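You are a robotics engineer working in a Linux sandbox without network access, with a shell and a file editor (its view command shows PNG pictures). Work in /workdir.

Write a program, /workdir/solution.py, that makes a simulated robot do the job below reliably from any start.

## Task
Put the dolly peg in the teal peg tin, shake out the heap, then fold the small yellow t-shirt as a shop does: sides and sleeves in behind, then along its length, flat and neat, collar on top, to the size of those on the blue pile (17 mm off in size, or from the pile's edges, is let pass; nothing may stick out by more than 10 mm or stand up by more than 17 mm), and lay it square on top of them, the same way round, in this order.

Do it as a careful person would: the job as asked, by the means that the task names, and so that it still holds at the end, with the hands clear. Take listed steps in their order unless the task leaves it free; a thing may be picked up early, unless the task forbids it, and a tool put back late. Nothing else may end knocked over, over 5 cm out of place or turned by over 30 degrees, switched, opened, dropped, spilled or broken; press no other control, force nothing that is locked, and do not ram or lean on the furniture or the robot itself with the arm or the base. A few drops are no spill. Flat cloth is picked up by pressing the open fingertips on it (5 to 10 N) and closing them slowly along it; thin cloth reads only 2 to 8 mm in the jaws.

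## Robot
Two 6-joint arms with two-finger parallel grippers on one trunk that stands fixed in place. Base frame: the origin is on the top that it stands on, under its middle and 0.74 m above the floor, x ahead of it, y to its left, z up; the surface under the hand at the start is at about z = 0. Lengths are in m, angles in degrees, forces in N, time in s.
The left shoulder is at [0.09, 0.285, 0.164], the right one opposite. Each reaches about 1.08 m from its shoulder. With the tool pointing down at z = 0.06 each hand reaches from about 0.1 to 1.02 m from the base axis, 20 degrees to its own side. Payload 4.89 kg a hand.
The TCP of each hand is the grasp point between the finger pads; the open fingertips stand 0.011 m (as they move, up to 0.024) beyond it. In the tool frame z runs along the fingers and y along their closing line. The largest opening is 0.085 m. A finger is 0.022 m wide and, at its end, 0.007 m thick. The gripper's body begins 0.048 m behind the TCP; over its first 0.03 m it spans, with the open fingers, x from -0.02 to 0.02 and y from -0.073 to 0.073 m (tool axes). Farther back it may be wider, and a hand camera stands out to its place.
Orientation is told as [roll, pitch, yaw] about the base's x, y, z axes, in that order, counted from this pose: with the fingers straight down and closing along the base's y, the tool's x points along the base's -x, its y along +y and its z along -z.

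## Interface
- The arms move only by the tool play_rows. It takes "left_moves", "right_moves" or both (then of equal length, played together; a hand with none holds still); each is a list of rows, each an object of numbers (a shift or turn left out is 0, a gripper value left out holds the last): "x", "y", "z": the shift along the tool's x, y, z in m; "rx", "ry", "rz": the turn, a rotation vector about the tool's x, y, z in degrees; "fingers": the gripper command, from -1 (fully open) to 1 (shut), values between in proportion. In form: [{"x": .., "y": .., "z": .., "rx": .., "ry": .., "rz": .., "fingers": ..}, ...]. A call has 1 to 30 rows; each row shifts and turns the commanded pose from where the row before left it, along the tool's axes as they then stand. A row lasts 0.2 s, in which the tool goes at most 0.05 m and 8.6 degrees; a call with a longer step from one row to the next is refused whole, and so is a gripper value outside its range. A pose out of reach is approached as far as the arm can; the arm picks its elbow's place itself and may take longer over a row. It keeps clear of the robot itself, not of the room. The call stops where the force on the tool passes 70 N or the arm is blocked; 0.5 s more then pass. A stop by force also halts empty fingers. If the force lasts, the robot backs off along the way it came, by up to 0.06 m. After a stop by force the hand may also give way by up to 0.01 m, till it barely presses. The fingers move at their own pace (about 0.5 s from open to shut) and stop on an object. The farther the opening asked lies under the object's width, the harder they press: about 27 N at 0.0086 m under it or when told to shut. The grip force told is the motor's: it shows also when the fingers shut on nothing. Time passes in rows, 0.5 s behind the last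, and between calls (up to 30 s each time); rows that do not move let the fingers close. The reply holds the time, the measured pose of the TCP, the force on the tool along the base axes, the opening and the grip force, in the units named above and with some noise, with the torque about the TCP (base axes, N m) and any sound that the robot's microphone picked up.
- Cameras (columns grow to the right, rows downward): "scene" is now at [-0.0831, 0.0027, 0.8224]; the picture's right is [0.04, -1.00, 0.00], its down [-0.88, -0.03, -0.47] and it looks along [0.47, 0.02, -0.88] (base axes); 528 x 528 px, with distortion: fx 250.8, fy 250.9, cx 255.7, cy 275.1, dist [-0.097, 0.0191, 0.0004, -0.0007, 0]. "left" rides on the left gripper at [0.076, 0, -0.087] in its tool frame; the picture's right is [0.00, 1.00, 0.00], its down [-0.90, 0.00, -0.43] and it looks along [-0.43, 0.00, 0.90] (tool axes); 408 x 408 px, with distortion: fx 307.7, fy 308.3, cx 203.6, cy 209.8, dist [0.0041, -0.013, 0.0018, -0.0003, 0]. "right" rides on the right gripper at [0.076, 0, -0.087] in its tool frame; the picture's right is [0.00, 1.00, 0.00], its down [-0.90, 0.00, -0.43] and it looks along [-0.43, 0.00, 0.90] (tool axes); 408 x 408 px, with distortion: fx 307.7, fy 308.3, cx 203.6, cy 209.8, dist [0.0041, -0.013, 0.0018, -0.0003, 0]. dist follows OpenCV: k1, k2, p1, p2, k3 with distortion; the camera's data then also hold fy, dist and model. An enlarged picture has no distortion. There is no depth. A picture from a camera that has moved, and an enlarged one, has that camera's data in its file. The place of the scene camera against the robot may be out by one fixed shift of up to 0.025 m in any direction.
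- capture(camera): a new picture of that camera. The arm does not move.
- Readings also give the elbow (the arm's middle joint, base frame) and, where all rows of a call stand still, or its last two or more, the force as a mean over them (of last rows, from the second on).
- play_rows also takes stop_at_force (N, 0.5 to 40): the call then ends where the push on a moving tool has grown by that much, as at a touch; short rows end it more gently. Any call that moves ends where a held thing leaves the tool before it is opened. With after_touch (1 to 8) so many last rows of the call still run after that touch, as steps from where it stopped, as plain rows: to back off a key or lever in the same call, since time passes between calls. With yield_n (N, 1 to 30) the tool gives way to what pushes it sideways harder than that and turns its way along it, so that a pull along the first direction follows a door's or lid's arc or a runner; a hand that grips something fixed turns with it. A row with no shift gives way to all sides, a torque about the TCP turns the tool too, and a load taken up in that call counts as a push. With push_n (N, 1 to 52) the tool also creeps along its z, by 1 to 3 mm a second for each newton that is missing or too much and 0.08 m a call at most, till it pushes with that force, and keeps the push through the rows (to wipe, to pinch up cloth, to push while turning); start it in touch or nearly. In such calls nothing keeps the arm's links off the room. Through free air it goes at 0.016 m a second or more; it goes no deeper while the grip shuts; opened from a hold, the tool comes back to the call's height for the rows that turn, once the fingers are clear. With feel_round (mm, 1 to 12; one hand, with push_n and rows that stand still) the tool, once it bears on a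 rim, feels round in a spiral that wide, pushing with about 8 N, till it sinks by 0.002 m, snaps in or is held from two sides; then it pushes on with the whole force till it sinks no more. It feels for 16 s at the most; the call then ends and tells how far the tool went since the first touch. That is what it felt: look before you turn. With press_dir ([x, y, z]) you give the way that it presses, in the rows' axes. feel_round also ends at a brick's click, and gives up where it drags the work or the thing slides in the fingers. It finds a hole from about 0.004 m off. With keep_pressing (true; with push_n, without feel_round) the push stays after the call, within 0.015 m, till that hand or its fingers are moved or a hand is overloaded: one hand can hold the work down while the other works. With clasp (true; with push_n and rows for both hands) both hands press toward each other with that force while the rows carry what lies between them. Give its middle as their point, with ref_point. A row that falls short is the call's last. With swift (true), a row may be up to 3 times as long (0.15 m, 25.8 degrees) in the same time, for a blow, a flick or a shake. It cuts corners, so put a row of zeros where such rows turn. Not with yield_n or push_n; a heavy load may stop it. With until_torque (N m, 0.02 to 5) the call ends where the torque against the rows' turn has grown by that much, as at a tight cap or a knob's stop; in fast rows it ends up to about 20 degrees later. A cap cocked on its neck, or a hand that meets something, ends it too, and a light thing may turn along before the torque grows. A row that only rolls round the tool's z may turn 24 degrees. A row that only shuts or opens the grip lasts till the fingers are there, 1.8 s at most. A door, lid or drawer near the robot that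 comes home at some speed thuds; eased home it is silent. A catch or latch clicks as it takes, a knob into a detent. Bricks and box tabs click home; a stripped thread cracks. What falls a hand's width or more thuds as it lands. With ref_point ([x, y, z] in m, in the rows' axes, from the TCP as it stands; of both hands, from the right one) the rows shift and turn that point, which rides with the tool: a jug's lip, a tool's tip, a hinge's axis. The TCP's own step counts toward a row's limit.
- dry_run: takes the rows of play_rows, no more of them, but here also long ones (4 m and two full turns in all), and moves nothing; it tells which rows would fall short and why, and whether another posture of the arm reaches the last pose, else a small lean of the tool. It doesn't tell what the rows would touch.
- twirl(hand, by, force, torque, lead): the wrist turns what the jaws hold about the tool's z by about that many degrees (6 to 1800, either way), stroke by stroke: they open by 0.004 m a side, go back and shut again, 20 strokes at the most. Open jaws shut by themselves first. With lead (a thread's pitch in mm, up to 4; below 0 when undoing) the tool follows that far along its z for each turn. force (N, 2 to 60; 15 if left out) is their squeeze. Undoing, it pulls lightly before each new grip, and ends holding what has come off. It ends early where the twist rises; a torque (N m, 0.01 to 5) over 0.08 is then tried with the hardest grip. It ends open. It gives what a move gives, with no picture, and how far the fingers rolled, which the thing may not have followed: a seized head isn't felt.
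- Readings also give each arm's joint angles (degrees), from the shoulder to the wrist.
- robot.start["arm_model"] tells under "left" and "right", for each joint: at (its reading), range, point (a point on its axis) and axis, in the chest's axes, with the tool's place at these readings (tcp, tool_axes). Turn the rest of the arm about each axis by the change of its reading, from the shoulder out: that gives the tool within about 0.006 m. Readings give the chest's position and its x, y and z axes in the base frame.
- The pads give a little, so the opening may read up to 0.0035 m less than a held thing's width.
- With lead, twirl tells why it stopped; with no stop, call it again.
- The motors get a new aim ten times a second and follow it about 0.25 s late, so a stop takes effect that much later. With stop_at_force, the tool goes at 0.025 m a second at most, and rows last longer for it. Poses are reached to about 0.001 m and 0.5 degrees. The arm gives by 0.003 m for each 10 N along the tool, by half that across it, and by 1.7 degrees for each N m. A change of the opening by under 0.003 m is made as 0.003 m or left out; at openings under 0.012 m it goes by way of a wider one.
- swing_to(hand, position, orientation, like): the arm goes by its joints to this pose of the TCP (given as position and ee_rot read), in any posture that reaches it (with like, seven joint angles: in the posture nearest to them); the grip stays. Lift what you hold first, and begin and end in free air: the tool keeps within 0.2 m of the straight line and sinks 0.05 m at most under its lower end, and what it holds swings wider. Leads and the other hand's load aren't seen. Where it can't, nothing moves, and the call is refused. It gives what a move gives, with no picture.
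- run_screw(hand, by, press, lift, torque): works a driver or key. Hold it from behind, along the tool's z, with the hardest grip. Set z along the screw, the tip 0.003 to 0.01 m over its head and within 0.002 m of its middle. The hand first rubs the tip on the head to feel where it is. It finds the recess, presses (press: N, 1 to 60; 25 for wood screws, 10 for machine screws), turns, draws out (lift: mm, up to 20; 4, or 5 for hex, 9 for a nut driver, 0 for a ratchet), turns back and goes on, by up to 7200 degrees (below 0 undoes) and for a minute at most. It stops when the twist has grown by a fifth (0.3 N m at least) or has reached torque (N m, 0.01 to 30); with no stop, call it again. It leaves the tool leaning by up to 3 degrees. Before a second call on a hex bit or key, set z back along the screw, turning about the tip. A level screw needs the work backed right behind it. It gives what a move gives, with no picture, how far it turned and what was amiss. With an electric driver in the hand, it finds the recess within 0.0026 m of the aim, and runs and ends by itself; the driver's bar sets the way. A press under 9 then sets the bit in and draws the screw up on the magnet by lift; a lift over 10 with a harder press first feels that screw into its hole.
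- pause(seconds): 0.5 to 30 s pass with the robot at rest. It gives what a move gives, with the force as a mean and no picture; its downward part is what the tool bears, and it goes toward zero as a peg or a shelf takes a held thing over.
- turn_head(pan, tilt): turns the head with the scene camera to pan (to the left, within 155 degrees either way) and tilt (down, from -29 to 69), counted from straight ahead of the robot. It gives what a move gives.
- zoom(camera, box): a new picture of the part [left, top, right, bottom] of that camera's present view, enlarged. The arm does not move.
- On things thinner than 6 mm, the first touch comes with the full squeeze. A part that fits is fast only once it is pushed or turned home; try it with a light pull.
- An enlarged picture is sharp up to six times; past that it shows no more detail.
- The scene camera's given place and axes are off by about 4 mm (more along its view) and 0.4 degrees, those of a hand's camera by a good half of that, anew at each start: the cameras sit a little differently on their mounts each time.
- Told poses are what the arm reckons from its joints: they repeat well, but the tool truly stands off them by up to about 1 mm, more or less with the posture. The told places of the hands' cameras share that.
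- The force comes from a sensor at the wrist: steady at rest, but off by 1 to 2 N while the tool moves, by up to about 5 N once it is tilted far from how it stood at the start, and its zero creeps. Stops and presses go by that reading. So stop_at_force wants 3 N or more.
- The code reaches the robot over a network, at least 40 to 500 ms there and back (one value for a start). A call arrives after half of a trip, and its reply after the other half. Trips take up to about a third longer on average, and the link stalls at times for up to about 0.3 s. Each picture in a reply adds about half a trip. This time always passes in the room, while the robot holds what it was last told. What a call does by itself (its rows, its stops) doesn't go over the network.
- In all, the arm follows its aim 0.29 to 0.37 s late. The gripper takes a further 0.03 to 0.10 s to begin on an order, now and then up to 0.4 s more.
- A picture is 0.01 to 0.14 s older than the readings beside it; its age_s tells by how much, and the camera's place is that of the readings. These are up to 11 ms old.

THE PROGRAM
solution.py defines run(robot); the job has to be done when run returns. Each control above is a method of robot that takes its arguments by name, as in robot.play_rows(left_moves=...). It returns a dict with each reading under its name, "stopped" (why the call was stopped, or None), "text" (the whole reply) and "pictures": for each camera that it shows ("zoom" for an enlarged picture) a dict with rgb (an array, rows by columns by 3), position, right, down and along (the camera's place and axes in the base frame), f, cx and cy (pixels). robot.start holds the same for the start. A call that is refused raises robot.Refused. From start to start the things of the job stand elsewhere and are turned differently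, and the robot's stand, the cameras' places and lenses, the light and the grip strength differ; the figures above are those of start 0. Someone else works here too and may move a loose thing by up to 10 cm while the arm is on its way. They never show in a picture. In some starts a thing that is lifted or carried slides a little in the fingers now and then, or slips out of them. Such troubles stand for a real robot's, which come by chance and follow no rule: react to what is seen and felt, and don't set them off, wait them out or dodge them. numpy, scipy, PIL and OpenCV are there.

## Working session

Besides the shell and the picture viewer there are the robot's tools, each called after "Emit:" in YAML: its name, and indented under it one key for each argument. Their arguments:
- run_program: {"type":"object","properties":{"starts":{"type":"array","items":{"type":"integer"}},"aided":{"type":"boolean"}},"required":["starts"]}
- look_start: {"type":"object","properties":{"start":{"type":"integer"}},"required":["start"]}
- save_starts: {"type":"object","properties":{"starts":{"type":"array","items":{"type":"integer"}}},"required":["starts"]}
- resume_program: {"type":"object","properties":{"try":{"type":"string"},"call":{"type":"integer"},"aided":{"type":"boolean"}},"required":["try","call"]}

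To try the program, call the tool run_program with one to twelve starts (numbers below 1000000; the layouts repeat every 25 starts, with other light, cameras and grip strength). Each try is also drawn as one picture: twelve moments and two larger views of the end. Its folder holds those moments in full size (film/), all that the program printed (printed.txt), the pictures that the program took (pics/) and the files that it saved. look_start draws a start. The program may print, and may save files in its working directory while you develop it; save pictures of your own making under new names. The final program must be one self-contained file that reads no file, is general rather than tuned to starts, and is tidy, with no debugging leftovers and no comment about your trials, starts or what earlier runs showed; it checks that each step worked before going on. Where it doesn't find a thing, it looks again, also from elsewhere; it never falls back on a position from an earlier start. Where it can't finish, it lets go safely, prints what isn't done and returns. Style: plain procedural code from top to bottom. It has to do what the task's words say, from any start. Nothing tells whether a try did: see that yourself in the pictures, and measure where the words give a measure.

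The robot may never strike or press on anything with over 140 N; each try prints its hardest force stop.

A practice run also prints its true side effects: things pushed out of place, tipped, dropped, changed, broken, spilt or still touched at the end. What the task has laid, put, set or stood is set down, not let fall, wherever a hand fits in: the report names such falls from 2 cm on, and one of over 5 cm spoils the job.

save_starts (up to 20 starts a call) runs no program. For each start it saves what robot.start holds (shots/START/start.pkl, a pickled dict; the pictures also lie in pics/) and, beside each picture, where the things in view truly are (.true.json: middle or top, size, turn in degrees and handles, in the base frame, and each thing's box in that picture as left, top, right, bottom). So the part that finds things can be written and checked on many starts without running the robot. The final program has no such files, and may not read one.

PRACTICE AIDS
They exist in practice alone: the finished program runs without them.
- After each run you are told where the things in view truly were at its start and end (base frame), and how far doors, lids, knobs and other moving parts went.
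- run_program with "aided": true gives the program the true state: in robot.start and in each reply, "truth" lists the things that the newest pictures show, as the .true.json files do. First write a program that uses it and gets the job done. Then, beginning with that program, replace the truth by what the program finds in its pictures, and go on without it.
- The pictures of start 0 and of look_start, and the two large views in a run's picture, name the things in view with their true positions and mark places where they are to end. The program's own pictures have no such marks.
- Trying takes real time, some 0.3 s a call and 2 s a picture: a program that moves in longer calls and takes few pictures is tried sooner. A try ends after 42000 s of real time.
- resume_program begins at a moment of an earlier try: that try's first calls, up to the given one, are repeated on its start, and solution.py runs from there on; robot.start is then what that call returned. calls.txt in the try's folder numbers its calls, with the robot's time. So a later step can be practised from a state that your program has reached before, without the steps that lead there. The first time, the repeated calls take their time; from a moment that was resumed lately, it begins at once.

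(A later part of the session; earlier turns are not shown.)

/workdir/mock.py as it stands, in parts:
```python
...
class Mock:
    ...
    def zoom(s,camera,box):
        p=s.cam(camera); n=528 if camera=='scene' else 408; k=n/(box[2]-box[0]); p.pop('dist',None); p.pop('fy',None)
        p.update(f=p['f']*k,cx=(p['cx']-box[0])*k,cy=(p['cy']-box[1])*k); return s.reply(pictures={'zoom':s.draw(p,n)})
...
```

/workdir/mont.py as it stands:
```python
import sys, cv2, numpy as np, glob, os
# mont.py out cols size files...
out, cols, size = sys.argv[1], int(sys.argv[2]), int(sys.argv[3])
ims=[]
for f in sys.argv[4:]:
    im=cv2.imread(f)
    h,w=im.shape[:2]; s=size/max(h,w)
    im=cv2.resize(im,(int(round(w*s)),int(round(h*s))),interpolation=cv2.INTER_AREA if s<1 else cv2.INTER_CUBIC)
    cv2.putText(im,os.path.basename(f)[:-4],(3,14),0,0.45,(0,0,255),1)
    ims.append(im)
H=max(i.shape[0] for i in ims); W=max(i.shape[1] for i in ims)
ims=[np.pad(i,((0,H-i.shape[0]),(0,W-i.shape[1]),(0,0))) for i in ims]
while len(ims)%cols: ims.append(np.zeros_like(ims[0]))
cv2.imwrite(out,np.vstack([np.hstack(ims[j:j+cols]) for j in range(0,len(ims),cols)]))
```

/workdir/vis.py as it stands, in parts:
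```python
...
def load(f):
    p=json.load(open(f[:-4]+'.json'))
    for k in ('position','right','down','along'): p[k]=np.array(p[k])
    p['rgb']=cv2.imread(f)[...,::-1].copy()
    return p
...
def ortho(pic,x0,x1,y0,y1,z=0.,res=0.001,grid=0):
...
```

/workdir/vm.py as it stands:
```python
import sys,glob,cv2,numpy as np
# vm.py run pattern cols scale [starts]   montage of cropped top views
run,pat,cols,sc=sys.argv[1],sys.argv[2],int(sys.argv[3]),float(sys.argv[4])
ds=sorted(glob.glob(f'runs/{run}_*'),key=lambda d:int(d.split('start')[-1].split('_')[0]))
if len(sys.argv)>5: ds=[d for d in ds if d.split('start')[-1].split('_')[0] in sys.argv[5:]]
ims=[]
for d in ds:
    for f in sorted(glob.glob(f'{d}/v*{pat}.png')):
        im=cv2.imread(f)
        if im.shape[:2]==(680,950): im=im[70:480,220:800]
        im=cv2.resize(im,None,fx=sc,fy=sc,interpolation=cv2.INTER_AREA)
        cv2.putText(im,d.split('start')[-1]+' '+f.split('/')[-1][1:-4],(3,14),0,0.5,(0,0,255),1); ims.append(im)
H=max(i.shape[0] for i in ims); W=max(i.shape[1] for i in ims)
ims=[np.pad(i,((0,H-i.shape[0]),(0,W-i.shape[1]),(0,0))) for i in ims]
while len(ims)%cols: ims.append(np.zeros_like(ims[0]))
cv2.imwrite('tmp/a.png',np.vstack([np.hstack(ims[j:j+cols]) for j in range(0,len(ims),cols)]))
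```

Emit:
run_program:
  starts: [0,1,2,3,4,5,6,7,8,9,10,11]
  aided: true

```text
start 0: the program ran to its end; ended at 59 s after 20 calls; force stops 0; side effects: none; picture: runs/010_start0/film.png
truly, at the start (base frame, m): dolly peg middle [0.024, -0.074, 0.008], turned 3.0 degrees; tin top [0.031, -0.22, 0.004], turned -91.0 degrees; small yellow t-shirt middle [0.165, 0.209, 0.033], its own corners (two of the hem, then the upper outer ends) [[0.097, 0.209, 0.001], [0.156, 0.211, 0.001], [0.199, 0.11, 0.001], [0.11, 0.287, 0.001]], the middle of its top edge [0.254, 0.203, 0.008], 19% lying open; ironing basket middle [0.435, 0.408, 0.023], turned -1.0 degrees; folded blue t-shirt middle [0.211, -0.188, 0.031], turned -87.0 degrees; folded blue t-shirt middle [0.222, -0.183, 0.01], turned -90.0 degrees
truly, at the end (base frame, m): dolly peg middle [0.024, -0.074, 0.008], turned 3.0 degrees; tin top [0.031, -0.22, 0.004], turned -91.0 degrees; small yellow t-shirt middle [0.604, -0.151, 0.008], its own corners (two of the hem, then the upper outer ends) [[0.422, 0.013, 0.002], [0.7, 0.086, 0.007], [0.714, -0.125, 0.032], [0.439, -0.299, 0.001]], the middle of its top edge [0.658, -0.291, 0.015], 76% lying open; ironing basket middle [0.435, 0.408, 0.023], turned -1.0 degrees

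start 1: the program ran to its end; ended at 66 s after 21 calls; force stops 0; side effects: none; picture: runs/010_start1/film.png
truly, at the start (base frame, m): dolly peg middle [0.028, -0.093, 0.008], turned 12.0 degrees; tin top [0.023, -0.232, 0.004], turned -80.0 degrees; small yellow t-shirt middle [0.165, 0.209, 0.033], its own corners (two of the hem, then the upper outer ends) [[0.097, 0.209, 0.001], [0.156, 0.211, 0.001], [0.199, 0.11, 0.001], [0.11, 0.287, 0.001]], the middle of its top edge [0.254, 0.203, 0.008], 19% lying open; ironing basket middle [0.509, 0.389, 0.023], turned -11.0 degrees
truly, at the end (base frame, m): dolly peg middle [0.028, -0.093, 0.008], turned 12.0 degrees; tin top [0.023, -0.232, 0.004], turned -80.0 degrees; small yellow t-shirt middle [0.618, -0.124, 0.006], its own corners (two of the hem, then the upper outer ends) [[0.692, 0.141, 0.01], [0.56, -0.07, 0.015], [0.739, -0.352, 0.022], [0.41, -0.019, 0.006]], the middle of its top edge [0.509, -0.257, 0.002], 68% lying open; ironing basket middle [0.509, 0.389, 0.023], turned -11.0 degrees

start 2: the program ran to its end; ended at 59 s after 21 calls; force stops 0; side effects: none; picture: runs/010_start2/film.png
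truly, at the start (base frame, m): dolly peg middle [0.031, -0.093, 0.008], turned -26.0 degrees; tin top [0.007, -0.216, 0.004], turned -88.0 degrees; small yellow t-shirt middle [0.155, 0.191, 0.033], its own corners (two of the hem, then the upper outer ends) [[0.223, 0.191, 0.001], [0.164, 0.189, 0.001], [0.121, 0.29, 0.001], [0.21, 0.113, 0.001]], the middle of its top edge [0.066, 0.197, 0.008], 19% lying open; ironing basket middle [0.484, 0.385, 0.023], turned -13.0 degrees; folded blue t-shirt middle [0.216, -0.197, 0.031], turned -93.0 degrees; folded blue t-shirt middle [0.226, -0.196, 0.01], turned -95.0 degrees
truly, at the end (base frame, m): dolly peg middle [0.031, -0.093, 0.008], turned -26.0 degrees; tin top [0.007, -0.216, 0.004], turned -88.0 degrees; small yellow t-shirt middle [0.519, -0.085, 0.006], its own corners (two of the hem, then the upper outer ends) [[0.613, -0.065, 0.011], [0.436, 0.174, 0.011], [0.7, 0.022, 0.002], [0.454, -0.307, 0.023]], the middle of its top edge [0.625, -0.223, 0.002], 63% lying open; ironing basket middle [0.484, 0.385, 0.023], turned -13.0 degrees

start 3: the program ran to its end; ended at 58 s after 20 calls; force stops 0; side effects: none; picture: runs/010_start3/film.png
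truly, at the start (base frame, m): dolly peg middle [0.027, -0.102, 0.008], turned 1.0 degrees; tin top [0.022, -0.228, 0.004], turned -83.0 degrees; small yellow t-shirt middle [0.155, 0.191, 0.033], its own corners (two of the hem, then the upper outer ends) [[0.223, 0.191, 0.001], [0.164, 0.189, 0.001], [0.121, 0.29, 0.001], [0.21, 0.113, 0.001]], the middle of its top edge [0.066, 0.197, 0.008], 19% lying open; ironing basket middle [0.466, 0.421, 0.023], turned 1.0 degrees
truly, at the end (base frame, m): dolly peg middle [0.027, -0.102, 0.008], turned 1.0 degrees; tin top [0.022, -0.228, 0.004], turned -83.0 degrees; small yellow t-shirt middle [0.497, -0.104, 0.007], its own corners (two of the hem, then the upper outer ends) [[0.588, -0.073, 0.012], [0.42, 0.146, 0.009], [0.694, 0.006, 0.001], [0.372, -0.324, 0.006]], the middle of its top edge [0.596, -0.236, 0.005], 60% lying open; ironing basket middle [0.466, 0.421, 0.023], turned 1.0 degrees

start 4: the program ran to its end; ended at 53 s after 20 calls; force stops 0; side effects: none; picture: runs/010_start4/film.png
truly, at the start (base frame, m): dolly peg middle [0.031, -0.103, 0.008], turned -40.0 degrees; tin top [0.012, -0.235, 0.004], turned -90.0 degrees; small yellow t-shirt middle [0.165, 0.209, 0.033], its own corners (two of the hem, then the upper outer ends) [[0.097, 0.209, 0.001], [0.156, 0.211, 0.001], [0.199, 0.11, 0.001], [0.11, 0.287, 0.001]], the middle of its top edge [0.254, 0.203, 0.008], 19% lying open; ironing basket middle [0.464, 0.404, 0.023], turned 2.0 degrees
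truly, at the end (base frame, m): dolly peg middle [0.031, -0.103, 0.008], turned -40.0 degrees; tin top [0.012, -0.235, 0.004], turned -90.0 degrees; small yellow t-shirt middle [0.613, -0.122, 0.009], its own corners (two of the hem, then the upper outer ends) [[0.471, -0.053, 0.01], [0.687, 0.123, 0.011], [0.426, -0.06, 0.001], [0.697, -0.238, 0.028]], the middle of its top edge [0.585, -0.261, 0.002], 50% lying open; ironing basket middle [0.464, 0.404, 0.023], turned 2.0 degrees

start 5: the program ran to its end; ended at 60 s after 21 calls; force stops 0; side effects: none; picture: runs/010_start5/film.png
truly, at the start (base frame, m): dolly peg middle [0.01, -0.095, 0.008], turned -20.0 degrees; tin top [0.003, -0.218, 0.004], turned -98.0 degrees; small yellow t-shirt middle [0.165, 0.209, 0.033], its own corners (two of the hem, then the upper outer ends) [[0.097, 0.209, 0.001], [0.156, 0.211, 0.001], [0.199, 0.11, 0.001], [0.11, 0.287, 0.001]], the middle of its top edge [0.254, 0.203, 0.008], 19% lying open; ironing basket middle [0.537, 0.415, 0.023], turned 10.0 degrees; folded blue t-shirt middle [0.225, -0.229, 0.031], turned -88.0 degrees; folded blue t-shirt middle [0.235, -0.225, 0.01], turned -91.0 degrees
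truly, at the end (base frame, m): dolly peg middle [0.01, -0.095, 0.008], turned -20.0 degrees; tin top [0.003, -0.218, 0.004], turned -98.0 degrees; small yellow t-shirt middle [0.628, -0.128, 0.007], its own corners (two of the hem, then the upper outer ends) [[0.607, -0.075, 0.002], [0.712, 0.129, 0.016], [0.413, -0.021, 0.008], [0.744, -0.332, -0.002]], the middle of its top edge [0.518, -0.258, 0.003], 69% lying open; ironing basket middle [0.537, 0.415, 0.023], turned 10.0 degrees

start 6: the program ran to its end; ended at 64 s after 21 calls; force stops 0; side effects: none; picture: runs/010_start6/film.png
truly, at the start (base frame, m): dolly peg middle [0.034, -0.078, 0.008], turned -6.0 degrees; tin top [0.005, -0.207, 0.004], turned -97.0 degrees; small yellow t-shirt middle [0.155, 0.191, 0.033], its own corners (two of the hem, then the upper outer ends) [[0.223, 0.191, 0.001], [0.164, 0.189, 0.001], [0.121, 0.29, 0.001], [0.21, 0.113, 0.001]], the middle of its top edge [0.066, 0.197, 0.008], 19% lying open; ironing basket middle [0.491, 0.396, 0.023], turned -5.0 degrees; folded blue t-shirt middle [0.221, -0.206, 0.031], turned -89.0 degrees
truly, at the end (base frame, m): dolly peg middle [0.034, -0.078, 0.008], turned -6.0 degrees; tin top [0.005, -0.207, 0.004], turned -97.0 degrees; small yellow t-shirt middle [0.504, -0.124, 0.007], its own corners (two of the hem, then the upper outer ends) [[0.605, -0.094, 0.014], [0.416, 0.142, 0.007], [0.69, -0.01, 0.001], [0.415, -0.335, 0.041]], the middle of its top edge [0.601, -0.251, 0.002], 57% lying open; ironing basket middle [0.491, 0.396, 0.023], turned -5.0 degrees

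start 7: the program ran to its end; ended at 58 s after 20 calls; force stops 0; side effects: none; picture: runs/010_start7/film.png
truly, at the start (base frame, m): dolly peg middle [0.014, -0.091, 0.008], turned -9.0 degrees; tin top [0.021, -0.218, 0.004], turned -89.0 degrees; small yellow t-shirt middle [0.155, 0.191, 0.033], its own corners (two of the hem, then the upper outer ends) [[0.223, 0.191, 0.001], [0.164, 0.189, 0.001], [0.121, 0.29, 0.001], [0.21, 0.113, 0.001]], the middle of its top edge [0.066, 0.197, 0.008], 19% lying open; ironing basket middle [0.51, 0.43, 0.023], turned -4.0 degrees; folded blue t-shirt middle [0.222, -0.212, 0.031], turned -86.0 degrees; folded blue t-shirt middle [0.234, -0.205, 0.01], turned -88.0 degrees
truly, at the end (base frame, m): dolly peg middle [0.014, -0.091, 0.008], turned -9.0 degrees; tin top [0.021, -0.218, 0.004], turned -89.0 degrees; small yellow t-shirt middle [0.5, -0.124, 0.006], its own corners (two of the hem, then the upper outer ends) [[0.421, 0.149, 0.005], [0.562, -0.065, 0.002], [0.405, -0.317, 0.03], [0.702, -0.032, 0.004]], the middle of its top edge [0.591, -0.263, 0.002], 61% lying open; ironing basket middle [0.51, 0.43, 0.023], turned -4.0 degrees

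start 8: the program ran to its end; ended at 59 s after 21 calls; force stops 0; side effects: none; picture: runs/010_start8/film.png
truly, at the start (base frame, m): dolly peg middle [0.016, -0.097, 0.008], turned -32.0 degrees; tin top [0.015, -0.228, 0.004], turned -108.0 degrees; small yellow t-shirt middle [0.155, 0.191, 0.033], its own corners (two of the hem, then the upper outer ends) [[0.223, 0.191, 0.001], [0.164, 0.189, 0.001], [0.121, 0.29, 0.001], [0.21, 0.113, 0.001]], the middle of its top edge [0.066, 0.197, 0.008], 19% lying open; ironing basket middle [0.474, 0.381, 0.023], turned -13.0 degrees; folded blue t-shirt middle [0.221, -0.219, 0.031], turned -92.0 degrees; folded blue t-shirt middle [0.232, -0.218, 0.01], turned -94.0 degrees
truly, at the end (base frame, m): dolly peg middle [0.016, -0.097, 0.008], turned -32.0 degrees; tin top [0.015, -0.228, 0.004], turned -108.0 degrees; small yellow t-shirt middle [0.533, 0.09, 0.023], its own corners (two of the hem, then the upper outer ends) [[0.53, 0.216, 0.014], [0.68, 0.148, 0.009], [0.534, 0.16, 0.001], [0.545, -0.127, 0.012]], the middle of its top edge [0.535, 0.007, 0.002], 27% lying open; ironing basket middle [0.474, 0.381, 0.023], turned -13.0 degrees

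start 9: the program ran to its end; ended at 63 s after 20 calls; force stops 0; side effects: none; picture: runs/010_start9/film.png
truly, at the start (base frame, m): dolly peg middle [0.018, -0.101, 0.008], turned -33.0 degrees; tin top [0.006, -0.23, 0.004], turned -81.0 degrees; small yellow t-shirt middle [0.165, 0.209, 0.033], its own corners (two of the hem, then the upper outer ends) [[0.097, 0.209, 0.001], [0.156, 0.211, 0.001], [0.199, 0.11, 0.001], [0.11, 0.287, 0.001]], the middle of its top edge [0.254, 0.203, 0.008], 19% lying open; ironing basket middle [0.475, 0.408, 0.023], turned -9.0 degrees; folded blue t-shirt middle [0.222, -0.18, 0.031], turned -86.0 degrees; folded blue t-shirt middle [0.234, -0.174, 0.01], turned -89.0 degrees
truly, at the end (base frame, m): dolly peg middle [0.018, -0.101, 0.008], turned -33.0 degrees; tin top [0.006, -0.23, 0.004], turned -81.0 degrees; small yellow t-shirt middle [0.636, -0.141, 0.011], its own corners (two of the hem, then the upper outer ends) [[0.486, -0.066, 0.005], [0.704, 0.115, 0.013], [0.466, -0.111, 0.003], [0.669, -0.259, 0.039]], the middle of its top edge [0.668, -0.275, 0.002], 46% lying open; ironing basket middle [0.475, 0.408, 0.023], turned -9.0 degrees

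start 10: the program crashed; ended at 17 s after 5 calls; force stops 1, the hardest at 79 N; side effects: none; picture: runs/010_start10/film.png
truly, at the start (base frame, m): dolly peg middle [0.035, -0.089, 0.008], turned -26.0 degrees; tin top [0.027, -0.243, 0.004], turned -89.0 degrees; small yellow t-shirt middle [0.155, 0.191, 0.033], its own corners (two of the hem, then the upper outer ends) [[0.223, 0.191, 0.001], [0.164, 0.189, 0.001], [0.121, 0.29, 0.001], [0.21, 0.113, 0.001]], the middle of its top edge [0.066, 0.197, 0.008], 19% lying open; ironing basket middle [0.488, 0.42, 0.023], turned 2.0 degrees; folded blue t-shirt middle [0.219, -0.235, 0.031], turned -88.0 degrees; folded blue t-shirt middle [0.229, -0.231, 0.01], turned -91.0 degrees
truly, at the end (base frame, m): dolly peg middle [0.035, -0.089, 0.008], turned -26.0 degrees; tin top [0.027, -0.243, 0.004], turned -89.0 degrees; small yellow t-shirt middle [0.155, 0.191, 0.032], its own corners (two of the hem, then the upper outer ends) [[0.223, 0.191, 0.001], [0.164, 0.189, 0.001], [0.121, 0.29, 0.001], [0.21, 0.113, 0.001]], the middle of its top edge [0.066, 0.197, 0.008], 19% lying open; ironing basket middle [0.488, 0.42, 0.023], turned 2.0 degrees
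Traceback (most recent call last):
  File "solution.py", line 221, in run
    pinch(robot, {'left': (spot, jaw_yaw('left', spot, way))}, w0)
    ~~~~~^^^^^^^^^^^^^^^^^^^^^^^^^^^^^^^^^^^^^^^^^^^^^^^^^^^^^^^^^
  File "solution.py", line 196, in pinch
    move(robot, {h: [(at(p, 0.1), down(y), w0), (at(p, 0.031), None, None)] for h, (p, y) in spots.items()})
    ~~~~^^^^^^^^^^^^^^^^^^^^^^^^^^^^^^^^^^^^^^^^^^^^^^^^^^^^^^^^^^^^^^^^^^^^^^^^^^^^^^^^^^^^^^^^^^^^^^^^^^^^
  File "solution.py", line 95, in move
    raise Trouble('a hand did not get where it was sent')
<run_path>.Trouble: a hand did not get where it was sent

start 11: the program ran to its end; ended at 53 s after 21 calls; force stops 0; side effects: none; picture: runs/010_start11/film.png
truly, at the start (base frame, m): dolly peg middle [0.028, -0.091, 0.008], turned -29.0 degrees; tin top [0.032, -0.237, 0.004], turned -86.0 degrees; small yellow t-shirt middle [0.155, 0.191, 0.033], its own corners (two of the hem, then the upper outer ends) [[0.223, 0.191, 0.001], [0.164, 0.189, 0.001], [0.121, 0.29, 0.001], [0.21, 0.113, 0.001]], the middle of its top edge [0.066, 0.197, 0.008], 19% lying open; ironing basket middle [0.522, 0.419, 0.023], turned -8.0 degrees; folded blue t-shirt middle [0.223, -0.207, 0.031], turned -80.0 degrees; folded blue t-shirt middle [0.234, -0.195, 0.01], turned -83.0 degrees
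truly, at the end (base frame, m): dolly peg middle [0.028, -0.091, 0.008], turned -29.0 degrees; tin top [0.032, -0.237, 0.004], turned -86.0 degrees; small yellow t-shirt middle [0.455, -0.053, 0.012], its own corners (two of the hem, then the upper outer ends) [[0.563, -0.044, 0.002], [0.422, 0.162, 0.006], [0.401, 0.154, 0.009], [0.417, -0.323, 0.011]], the middle of its top edge [0.479, -0.082, 0.018], 36% lying open; ironing basket middle [0.522, 0.419, 0.023], turned -8.0 degrees
```

```bash
cd /workdir && python3 vm.py 010 '' 6 0.56
```

```text
(no output)
```

View /workdir/tmp/a.png

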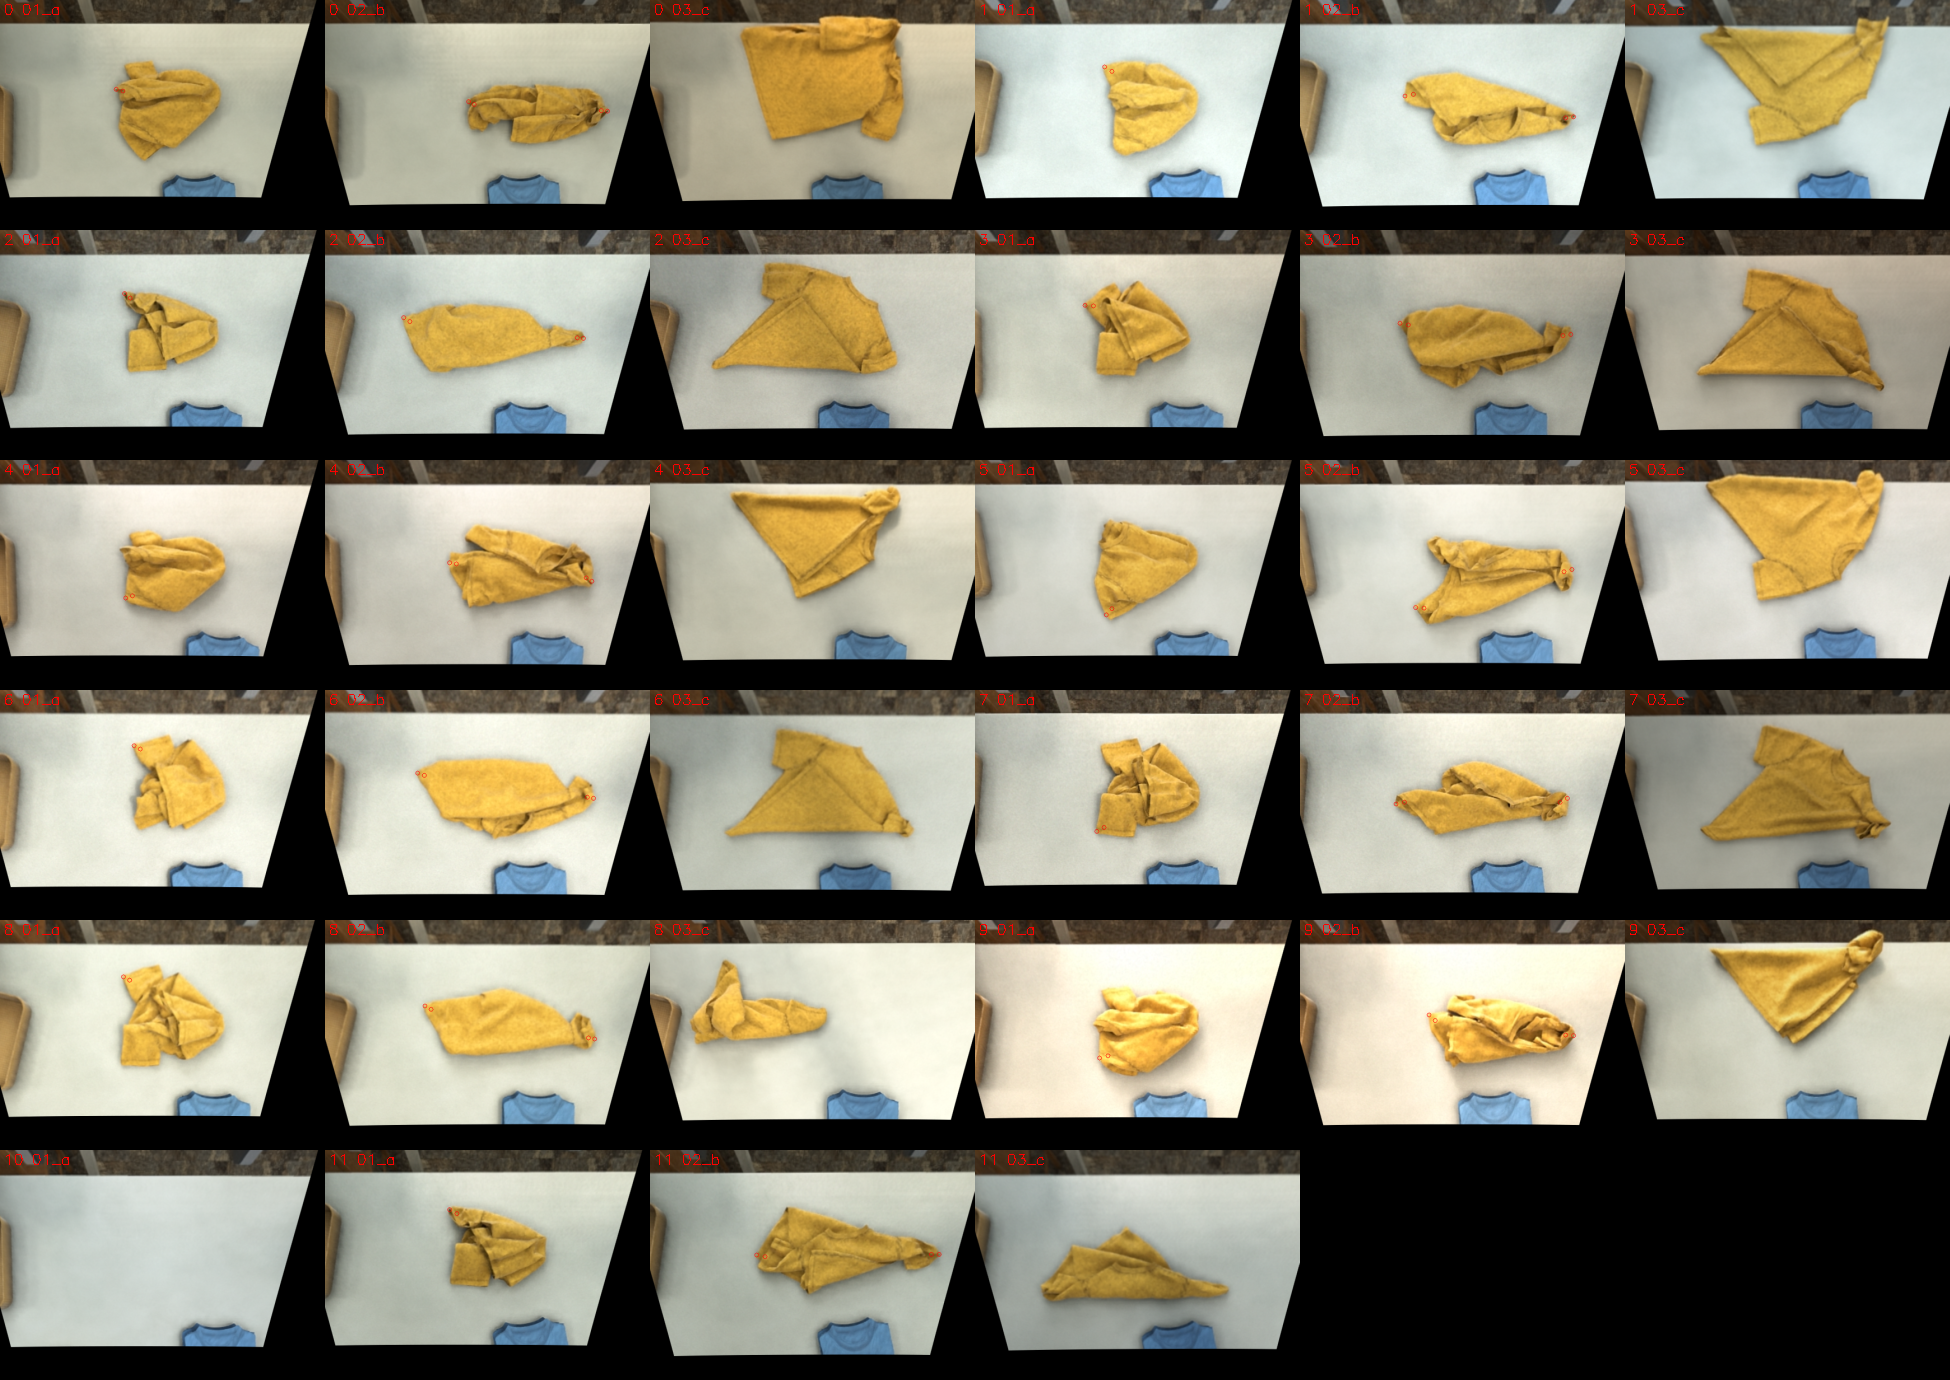

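```bash
cd /workdir && for k in 8 11 10 2; do echo == $k; cut -c1-230 runs/010_start$k/log.txt | grep -v TRUTH; done
```

```text
== 8
id 8 1798411391.6054766
variant 0.035 0.018
  t=5.3 l [0.1475, 0.2106, 0.0947] [0, 0, 0] w=0.0035 F=[0.2, 0.3, -0.1] r [0.4497, -0.5505, 0.3502] [0, 0, 0] w=0.0851 F=[-0.2, 0.4, -0.5] 
  t=11.4 l [0.5196, -0.251, 0.0354] [0, 0, 0] w=0.0504 F=[0.2, 0.0, -0.2] 
  t=14.5 l [0.4393, -0.0176, 0.5194] [0, 0, 0] w=0.0851 F=[0.4, 0.0, -0.1] 
  t=18.7 l [0.6336, -0.004, 0.0298] [0, 0, -116] w=0.0352 F=[0.4, -0.2, 0.2] 
  t=21.2 l [0.6342, -0.0041, 0.0265] [0, 0, -116] w=0.0035 F=[0.6, -1.0, 6.3] 
  t=28.1 l [0.4994, -0.3503, 0.0322] [0, 0, -90] w=0.0035 F=[-0.2, 0.8, 1.4] 
  t=29.3 l [0.4995, -0.3503, 0.0312] [0, 0, -90] w=0.0499 F=[0.2, -0.2, 0.4] 
  t=33.4 l [0.4173, -0.061, 0.5292] [0, 0, 0] w=0.0851 F=[-0.1, 0.1, 0.0] 
  t=38.5 l [0.5572, 0.0615, 0.032] [0, 0, -116] w=0.0348 F=[0.1, -0.2, 0.4] r [0.4797, -0.3594, 0.0307] [0, 0, 78] w=0.0352 F=[-0.6, -0.1, 0.6] 
  t=45.4 l [0.5575, 0.0615, 0.0265] [0, 0, -116] w=0.0024 F=[0.3, 0.9, 6.2] r [0.4807, -0.3597, 0.0284] [0, 0, 78] w=0.0084 F=[0.2, 0.2, 5.3] 
d 0.42814867744744933
  t=48.0 l [0.5497, 0.1147, 0.3276] [0, 0, -90] w=0.0020 F=[0.0, -0.3, -0.3] r [0.5501, -0.3142, 0.3275] [0, 0, 90] w=0.0077 F=[-0.3, 0.1, -0.8] 
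  t=50.5 l [0.5498, 0.1496, 0.3277] [0, 0, -90] w=0.0020 F=[0.2, 0.0, -0.3] r [0.5502, -0.3497, 0.327] [0, 0, 90] w=0.0000 F=[0.0, -0.3, -0.2] stopped in row 8 (right hand): the force on the tool changed by as much as was asked; t
d2 0.4993006509108515
  t=54.3 l [0.7003, 0.1455, 0.0356] [0, 0, -90] w=0.0495 F=[-0.1, -0.1, -0.1] r [0.6996, -0.3458, 0.034] [0, 0, 90] w=0.0504 F=[-0.4, 0.2, 0.0] 
  t=58.6 l [0.4491, 0.4479, 0.3499] [0, 0, 0] w=0.0851 F=[0.3, -0.2, 0.0] r [0.438, -0.1006, 0.5593] [0, 0, 0] w=0.0851 F=[0.3, -0.4, -0.4] 
1798412287.3149748
== 11
id 11 1798411390.7591732
variant 0.055 0.022
  t=4.7 l [0.1404, 0.1901, 0.0953] [0, 0, 0] w=0.0033 F=[-0.5, -0.4, 0.1] r [0.4497, -0.5501, 0.35] [0, 0, 0] w=0.0852 F=[1.2, 0.1, -0.5] 
  t=11.0 l [0.5204, -0.2492, 0.0365] [0, 0, 0] w=0.0501 F=[-0.2, 0.4, 0.1] 
  t=14.3 l [0.4406, -0.0199, 0.5201] [0, 0, 0] w=0.0852 F=[-1.0, 0.0, 0.4] 
  t=18.6 l [0.6224, -0.0089, 0.0297] [0, 0, -118] w=0.0552 F=[-0.8, -0.1, 0.4] 
  t=21.7 l [0.6224, -0.0091, 0.0258] [0, 0, -118] w=0.0036 F=[-0.1, 0.4, 4.5] 
  t=28.6 l [0.4991, -0.3502, 0.0352] [0, 0, -90] w=0.0036 F=[-0.6, 0.6, 1.2] 
  t=30.1 l [0.499, -0.3509, 0.0337] [0, 0, -90] w=0.0504 F=[-0.8, -0.5, 0.2] 
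  t=33.6 l [0.4188, -0.0599, 0.5303] [0, 0, 0] w=0.0852 F=[-0.7, -0.4, -0.1] 
  t=37.4 l [0.5111, 0.0377, 0.0315] [0, 0, -99] w=0.0552 F=[-0.4, -0.1, 0.0] r [0.5154, -0.4093, 0.0307] [0, 0, 86] w=0.0552 F=[0.3, 0.0, -0.2] 
  t=40.5 l [0.5109, 0.0373, 0.027] [0, 0, -100] w=0.0060 F=[-1.6, 0.1, 5.5] r [0.5156, -0.4091, 0.0246] [0, 0, 86] w=0.0036 F=[-0.7, 0.0, 6.0] 
d 0.44643119290658895
  t=43.0 l [0.5488, 0.1238, 0.328] [0, 0, -90] w=0.0051 F=[-0.6, -0.8, -0.3] r [0.5483, -0.3225, 0.3284] [0, 0, 90] w=0.0036 F=[-0.1, 0.4, -0.8] 
  t=45.1 l [0.5491, 0.1495, 0.3279] [0, 0, -90] w=0.0051 F=[-0.8, -2.1, -0.4] r [0.5489, -0.3498, 0.3276] [0, 0, 90] w=0.0036 F=[0.7, 2.0, 0.2] stopped in row 8 (right hand): the force on the tool changed by as much as was asked; 
d2 0.4993001301822382
  t=49.2 l [0.421, 0.1448, 0.034] [0, 0, -90] w=0.0504 F=[-0.2, -0.2, 0.3] r [0.4203, -0.3465, 0.0351] [0, 0, 90] w=0.0501 F=[0.7, 0.0, 0.0] 
  t=52.5 l [0.4479, 0.4516, 0.3496] [0, 0, 0] w=0.0852 F=[-1.1, -0.1, -0.1] r [0.4382, -0.099, 0.5588] [0, 0, 0] w=0.0852 F=[0.7, 0.3, -0.6] 
1798412222.0300062
== 10
id 10 1798411429.37563
variant 0.035 0.018
  t=3.6 l [0.1728, 0.1791, 0.0956] [0, 0, 0] w=0.0000 F=[-0.3, 0.4, -0.2] r [0.4497, -0.5493, 0.3501] [0, 0, 0] w=0.0851 F=[0.4, 0.1, 0.1] stopped in row 12 (left hand): the held thing left the tool; the commanded pose is now the 
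  t=9.7 l [0.5201, -0.25, 0.0347] [0, 0, 0] w=0.0504 F=[0.4, 0.4, 0.5] 
  t=12.9 l [0.4401, -0.0193, 0.5207] [0, 0, 0] w=0.0851 F=[0.9, 0.2, 0.1] 
  t=17.3 l [0.8003, 0.3466, 0.1125] [-1, -3, 50] w=0.0352 F=[-0.9, -2.2, 4.7] stopped in row 16 (left hand): the force on the tool passed its limit at 79 N (the readings are from after the stop); the commanded pose is now the meas
== 2
id 2 1798411426.9875224
variant 0.035 0.018
  t=8.6 l [0.1451, 0.1832, 0.0951] [0, 0, 0] w=0.0039 F=[0.0, 0.0, -0.5] r [0.4489, -0.5498, 0.3505] [0, 0, 0] w=0.0851 F=[0.0, 0.3, 0.0] 
  t=15.0 l [0.5188, -0.251, 0.0358] [0, 0, 0] w=0.0504 F=[0.0, 0.0, -0.9] 
  t=18.2 l [0.439, -0.0194, 0.5204] [0, 0, 0] w=0.0851 F=[-0.3, -0.2, -0.7] 
  t=21.7 l [0.6129, -0.0032, 0.0317] [0, 0, 50] w=0.0352 F=[0.4, -0.1, 0.8] 
  t=24.7 l [0.6133, -0.0034, 0.0274] [0, 0, 50] w=0.0037 F=[-0.2, -0.7, 6.2] 
  t=31.7 l [0.4993, -0.0814, 0.2994] [0, 0, -90] w=0.0032 F=[-0.1, -0.1, -1.1] 
  t=34.7 l [0.4992, -0.351, 0.0302] [0, 0, -90] w=0.0497 F=[-0.4, 0.2, -0.5] 
  t=38.4 l [0.4222, -0.0585, 0.5298] [0, 0, 0] w=0.0851 F=[-0.2, -0.1, -0.3] 
  t=42.8 l [0.5506, 0.1182, 0.0312] [0, 0, -122] w=0.0357 F=[-0.2, -0.5, -0.6] r [0.5062, -0.3312, 0.0306] [0, 0, 85] w=0.0347 F=[-0.4, -0.3, 0.7] 
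  t=45.9 l [0.5516, 0.118, 0.027] [0, 0, -122] w=0.0032 F=[0.7, -0.1, 6.2] r [0.5065, -0.331, 0.0257] [0, 0, 85] w=0.0039 F=[-0.8, 0.2, 5.8] 
d 0.4512612325471799
  t=48.4 l [0.5497, 0.1256, 0.3265] [0, 0, -90] w=0.0032 F=[0.1, -0.5, -1.0] r [0.5493, -0.3251, 0.3273] [0, 0, 90] w=0.0039 F=[0.7, 0.4, -0.3] 
  t=50.9 l [0.55, 0.1644, 0.3268] [0, 0, -90] w=0.0032 F=[-0.2, -3.0, -0.6] r [0.5494, -0.3653, 0.3277] [0, 0, 90] w=0.0039 F=[0.2, 2.6, -0.6] 
d2 0.529701104397565
  t=54.9 l [0.4193, 0.1622, 0.0356] [0, 0, -90] w=0.0504 F=[-0.3, -0.4, -0.2] r [0.4186, -0.3605, 0.0359] [0, 0, 90] w=0.0504 F=[0.6, 0.2, -0.4] 
  t=58.4 l [0.449, 0.4495, 0.3497] [0, 0, 0] w=0.0851 F=[-0.4, -0.3, -0.8] r [0.4392, -0.0994, 0.5584] [0, 0, 0] w=0.0851 F=[-0.5, 0.2, -0.2] 
1798412315.4596376
```

```bash
cd /workdir && ls runs/010_start2 runs/010_start2/pics && python3 mont.py tmp/b.png 4 480 $(for k in 0 1 2 3 4 5 6 7; do ls runs/010_start$k/pics/*zoom*.png | tail -1; done)
```

```text
runs/010_start2:
calls.txt
film
film.png
log.txt
pics
printed.txt
solution.py
v01_a.png
v02_b.png
v03_c.png

runs/010_start2/pics:
000_left.json
000_left.png
000_right.json
000_right.png
000_scene.json
000_scene.png
006_left.json
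006_left.png
010_left.json
010_left.png
016_left.json
016_left.png
020_left.json
020_left.png
021_right.json
021_right.png
028_right.json
028_right.png
029_zoom.json
029_zoom.png
```

View /workdir/tmp/b.png

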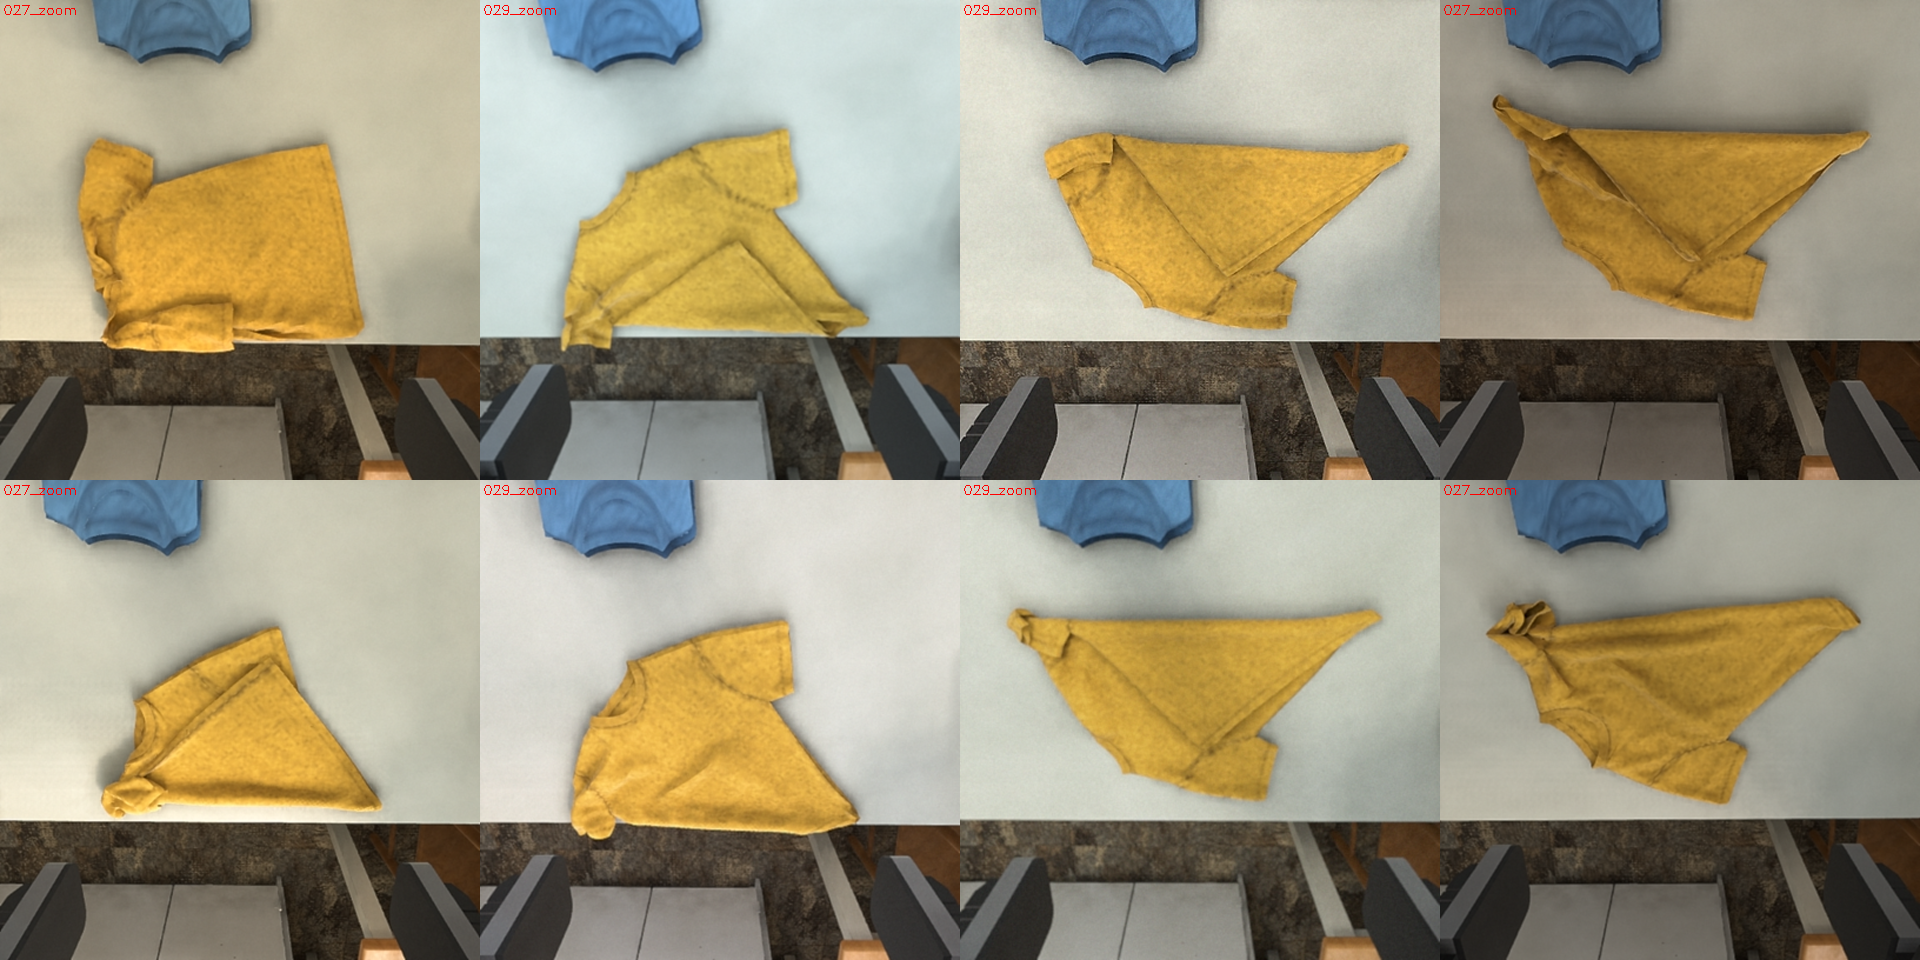

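```bash
cd /workdir
cat > tmp/o.py <<'E'
import sys,glob; sys.path.insert(0,'.')
from vis import *
ims=[]
for k in (0,2,5,7):
    p=load(sorted(glob.glob(f'runs/010_start{k}/pics/*zoom.png'))[-1])
    ims.append(ortho(p,0.33,0.79,-0.42,0.22,z=0.004,res=0.00075,grid=0.05))
cv2.imwrite('tmp/a.png',np.vstack([np.hstack(ims[:2]),np.hstack(ims[2:])]))
E
python3 tmp/o.py
```

```text
(no output)
```

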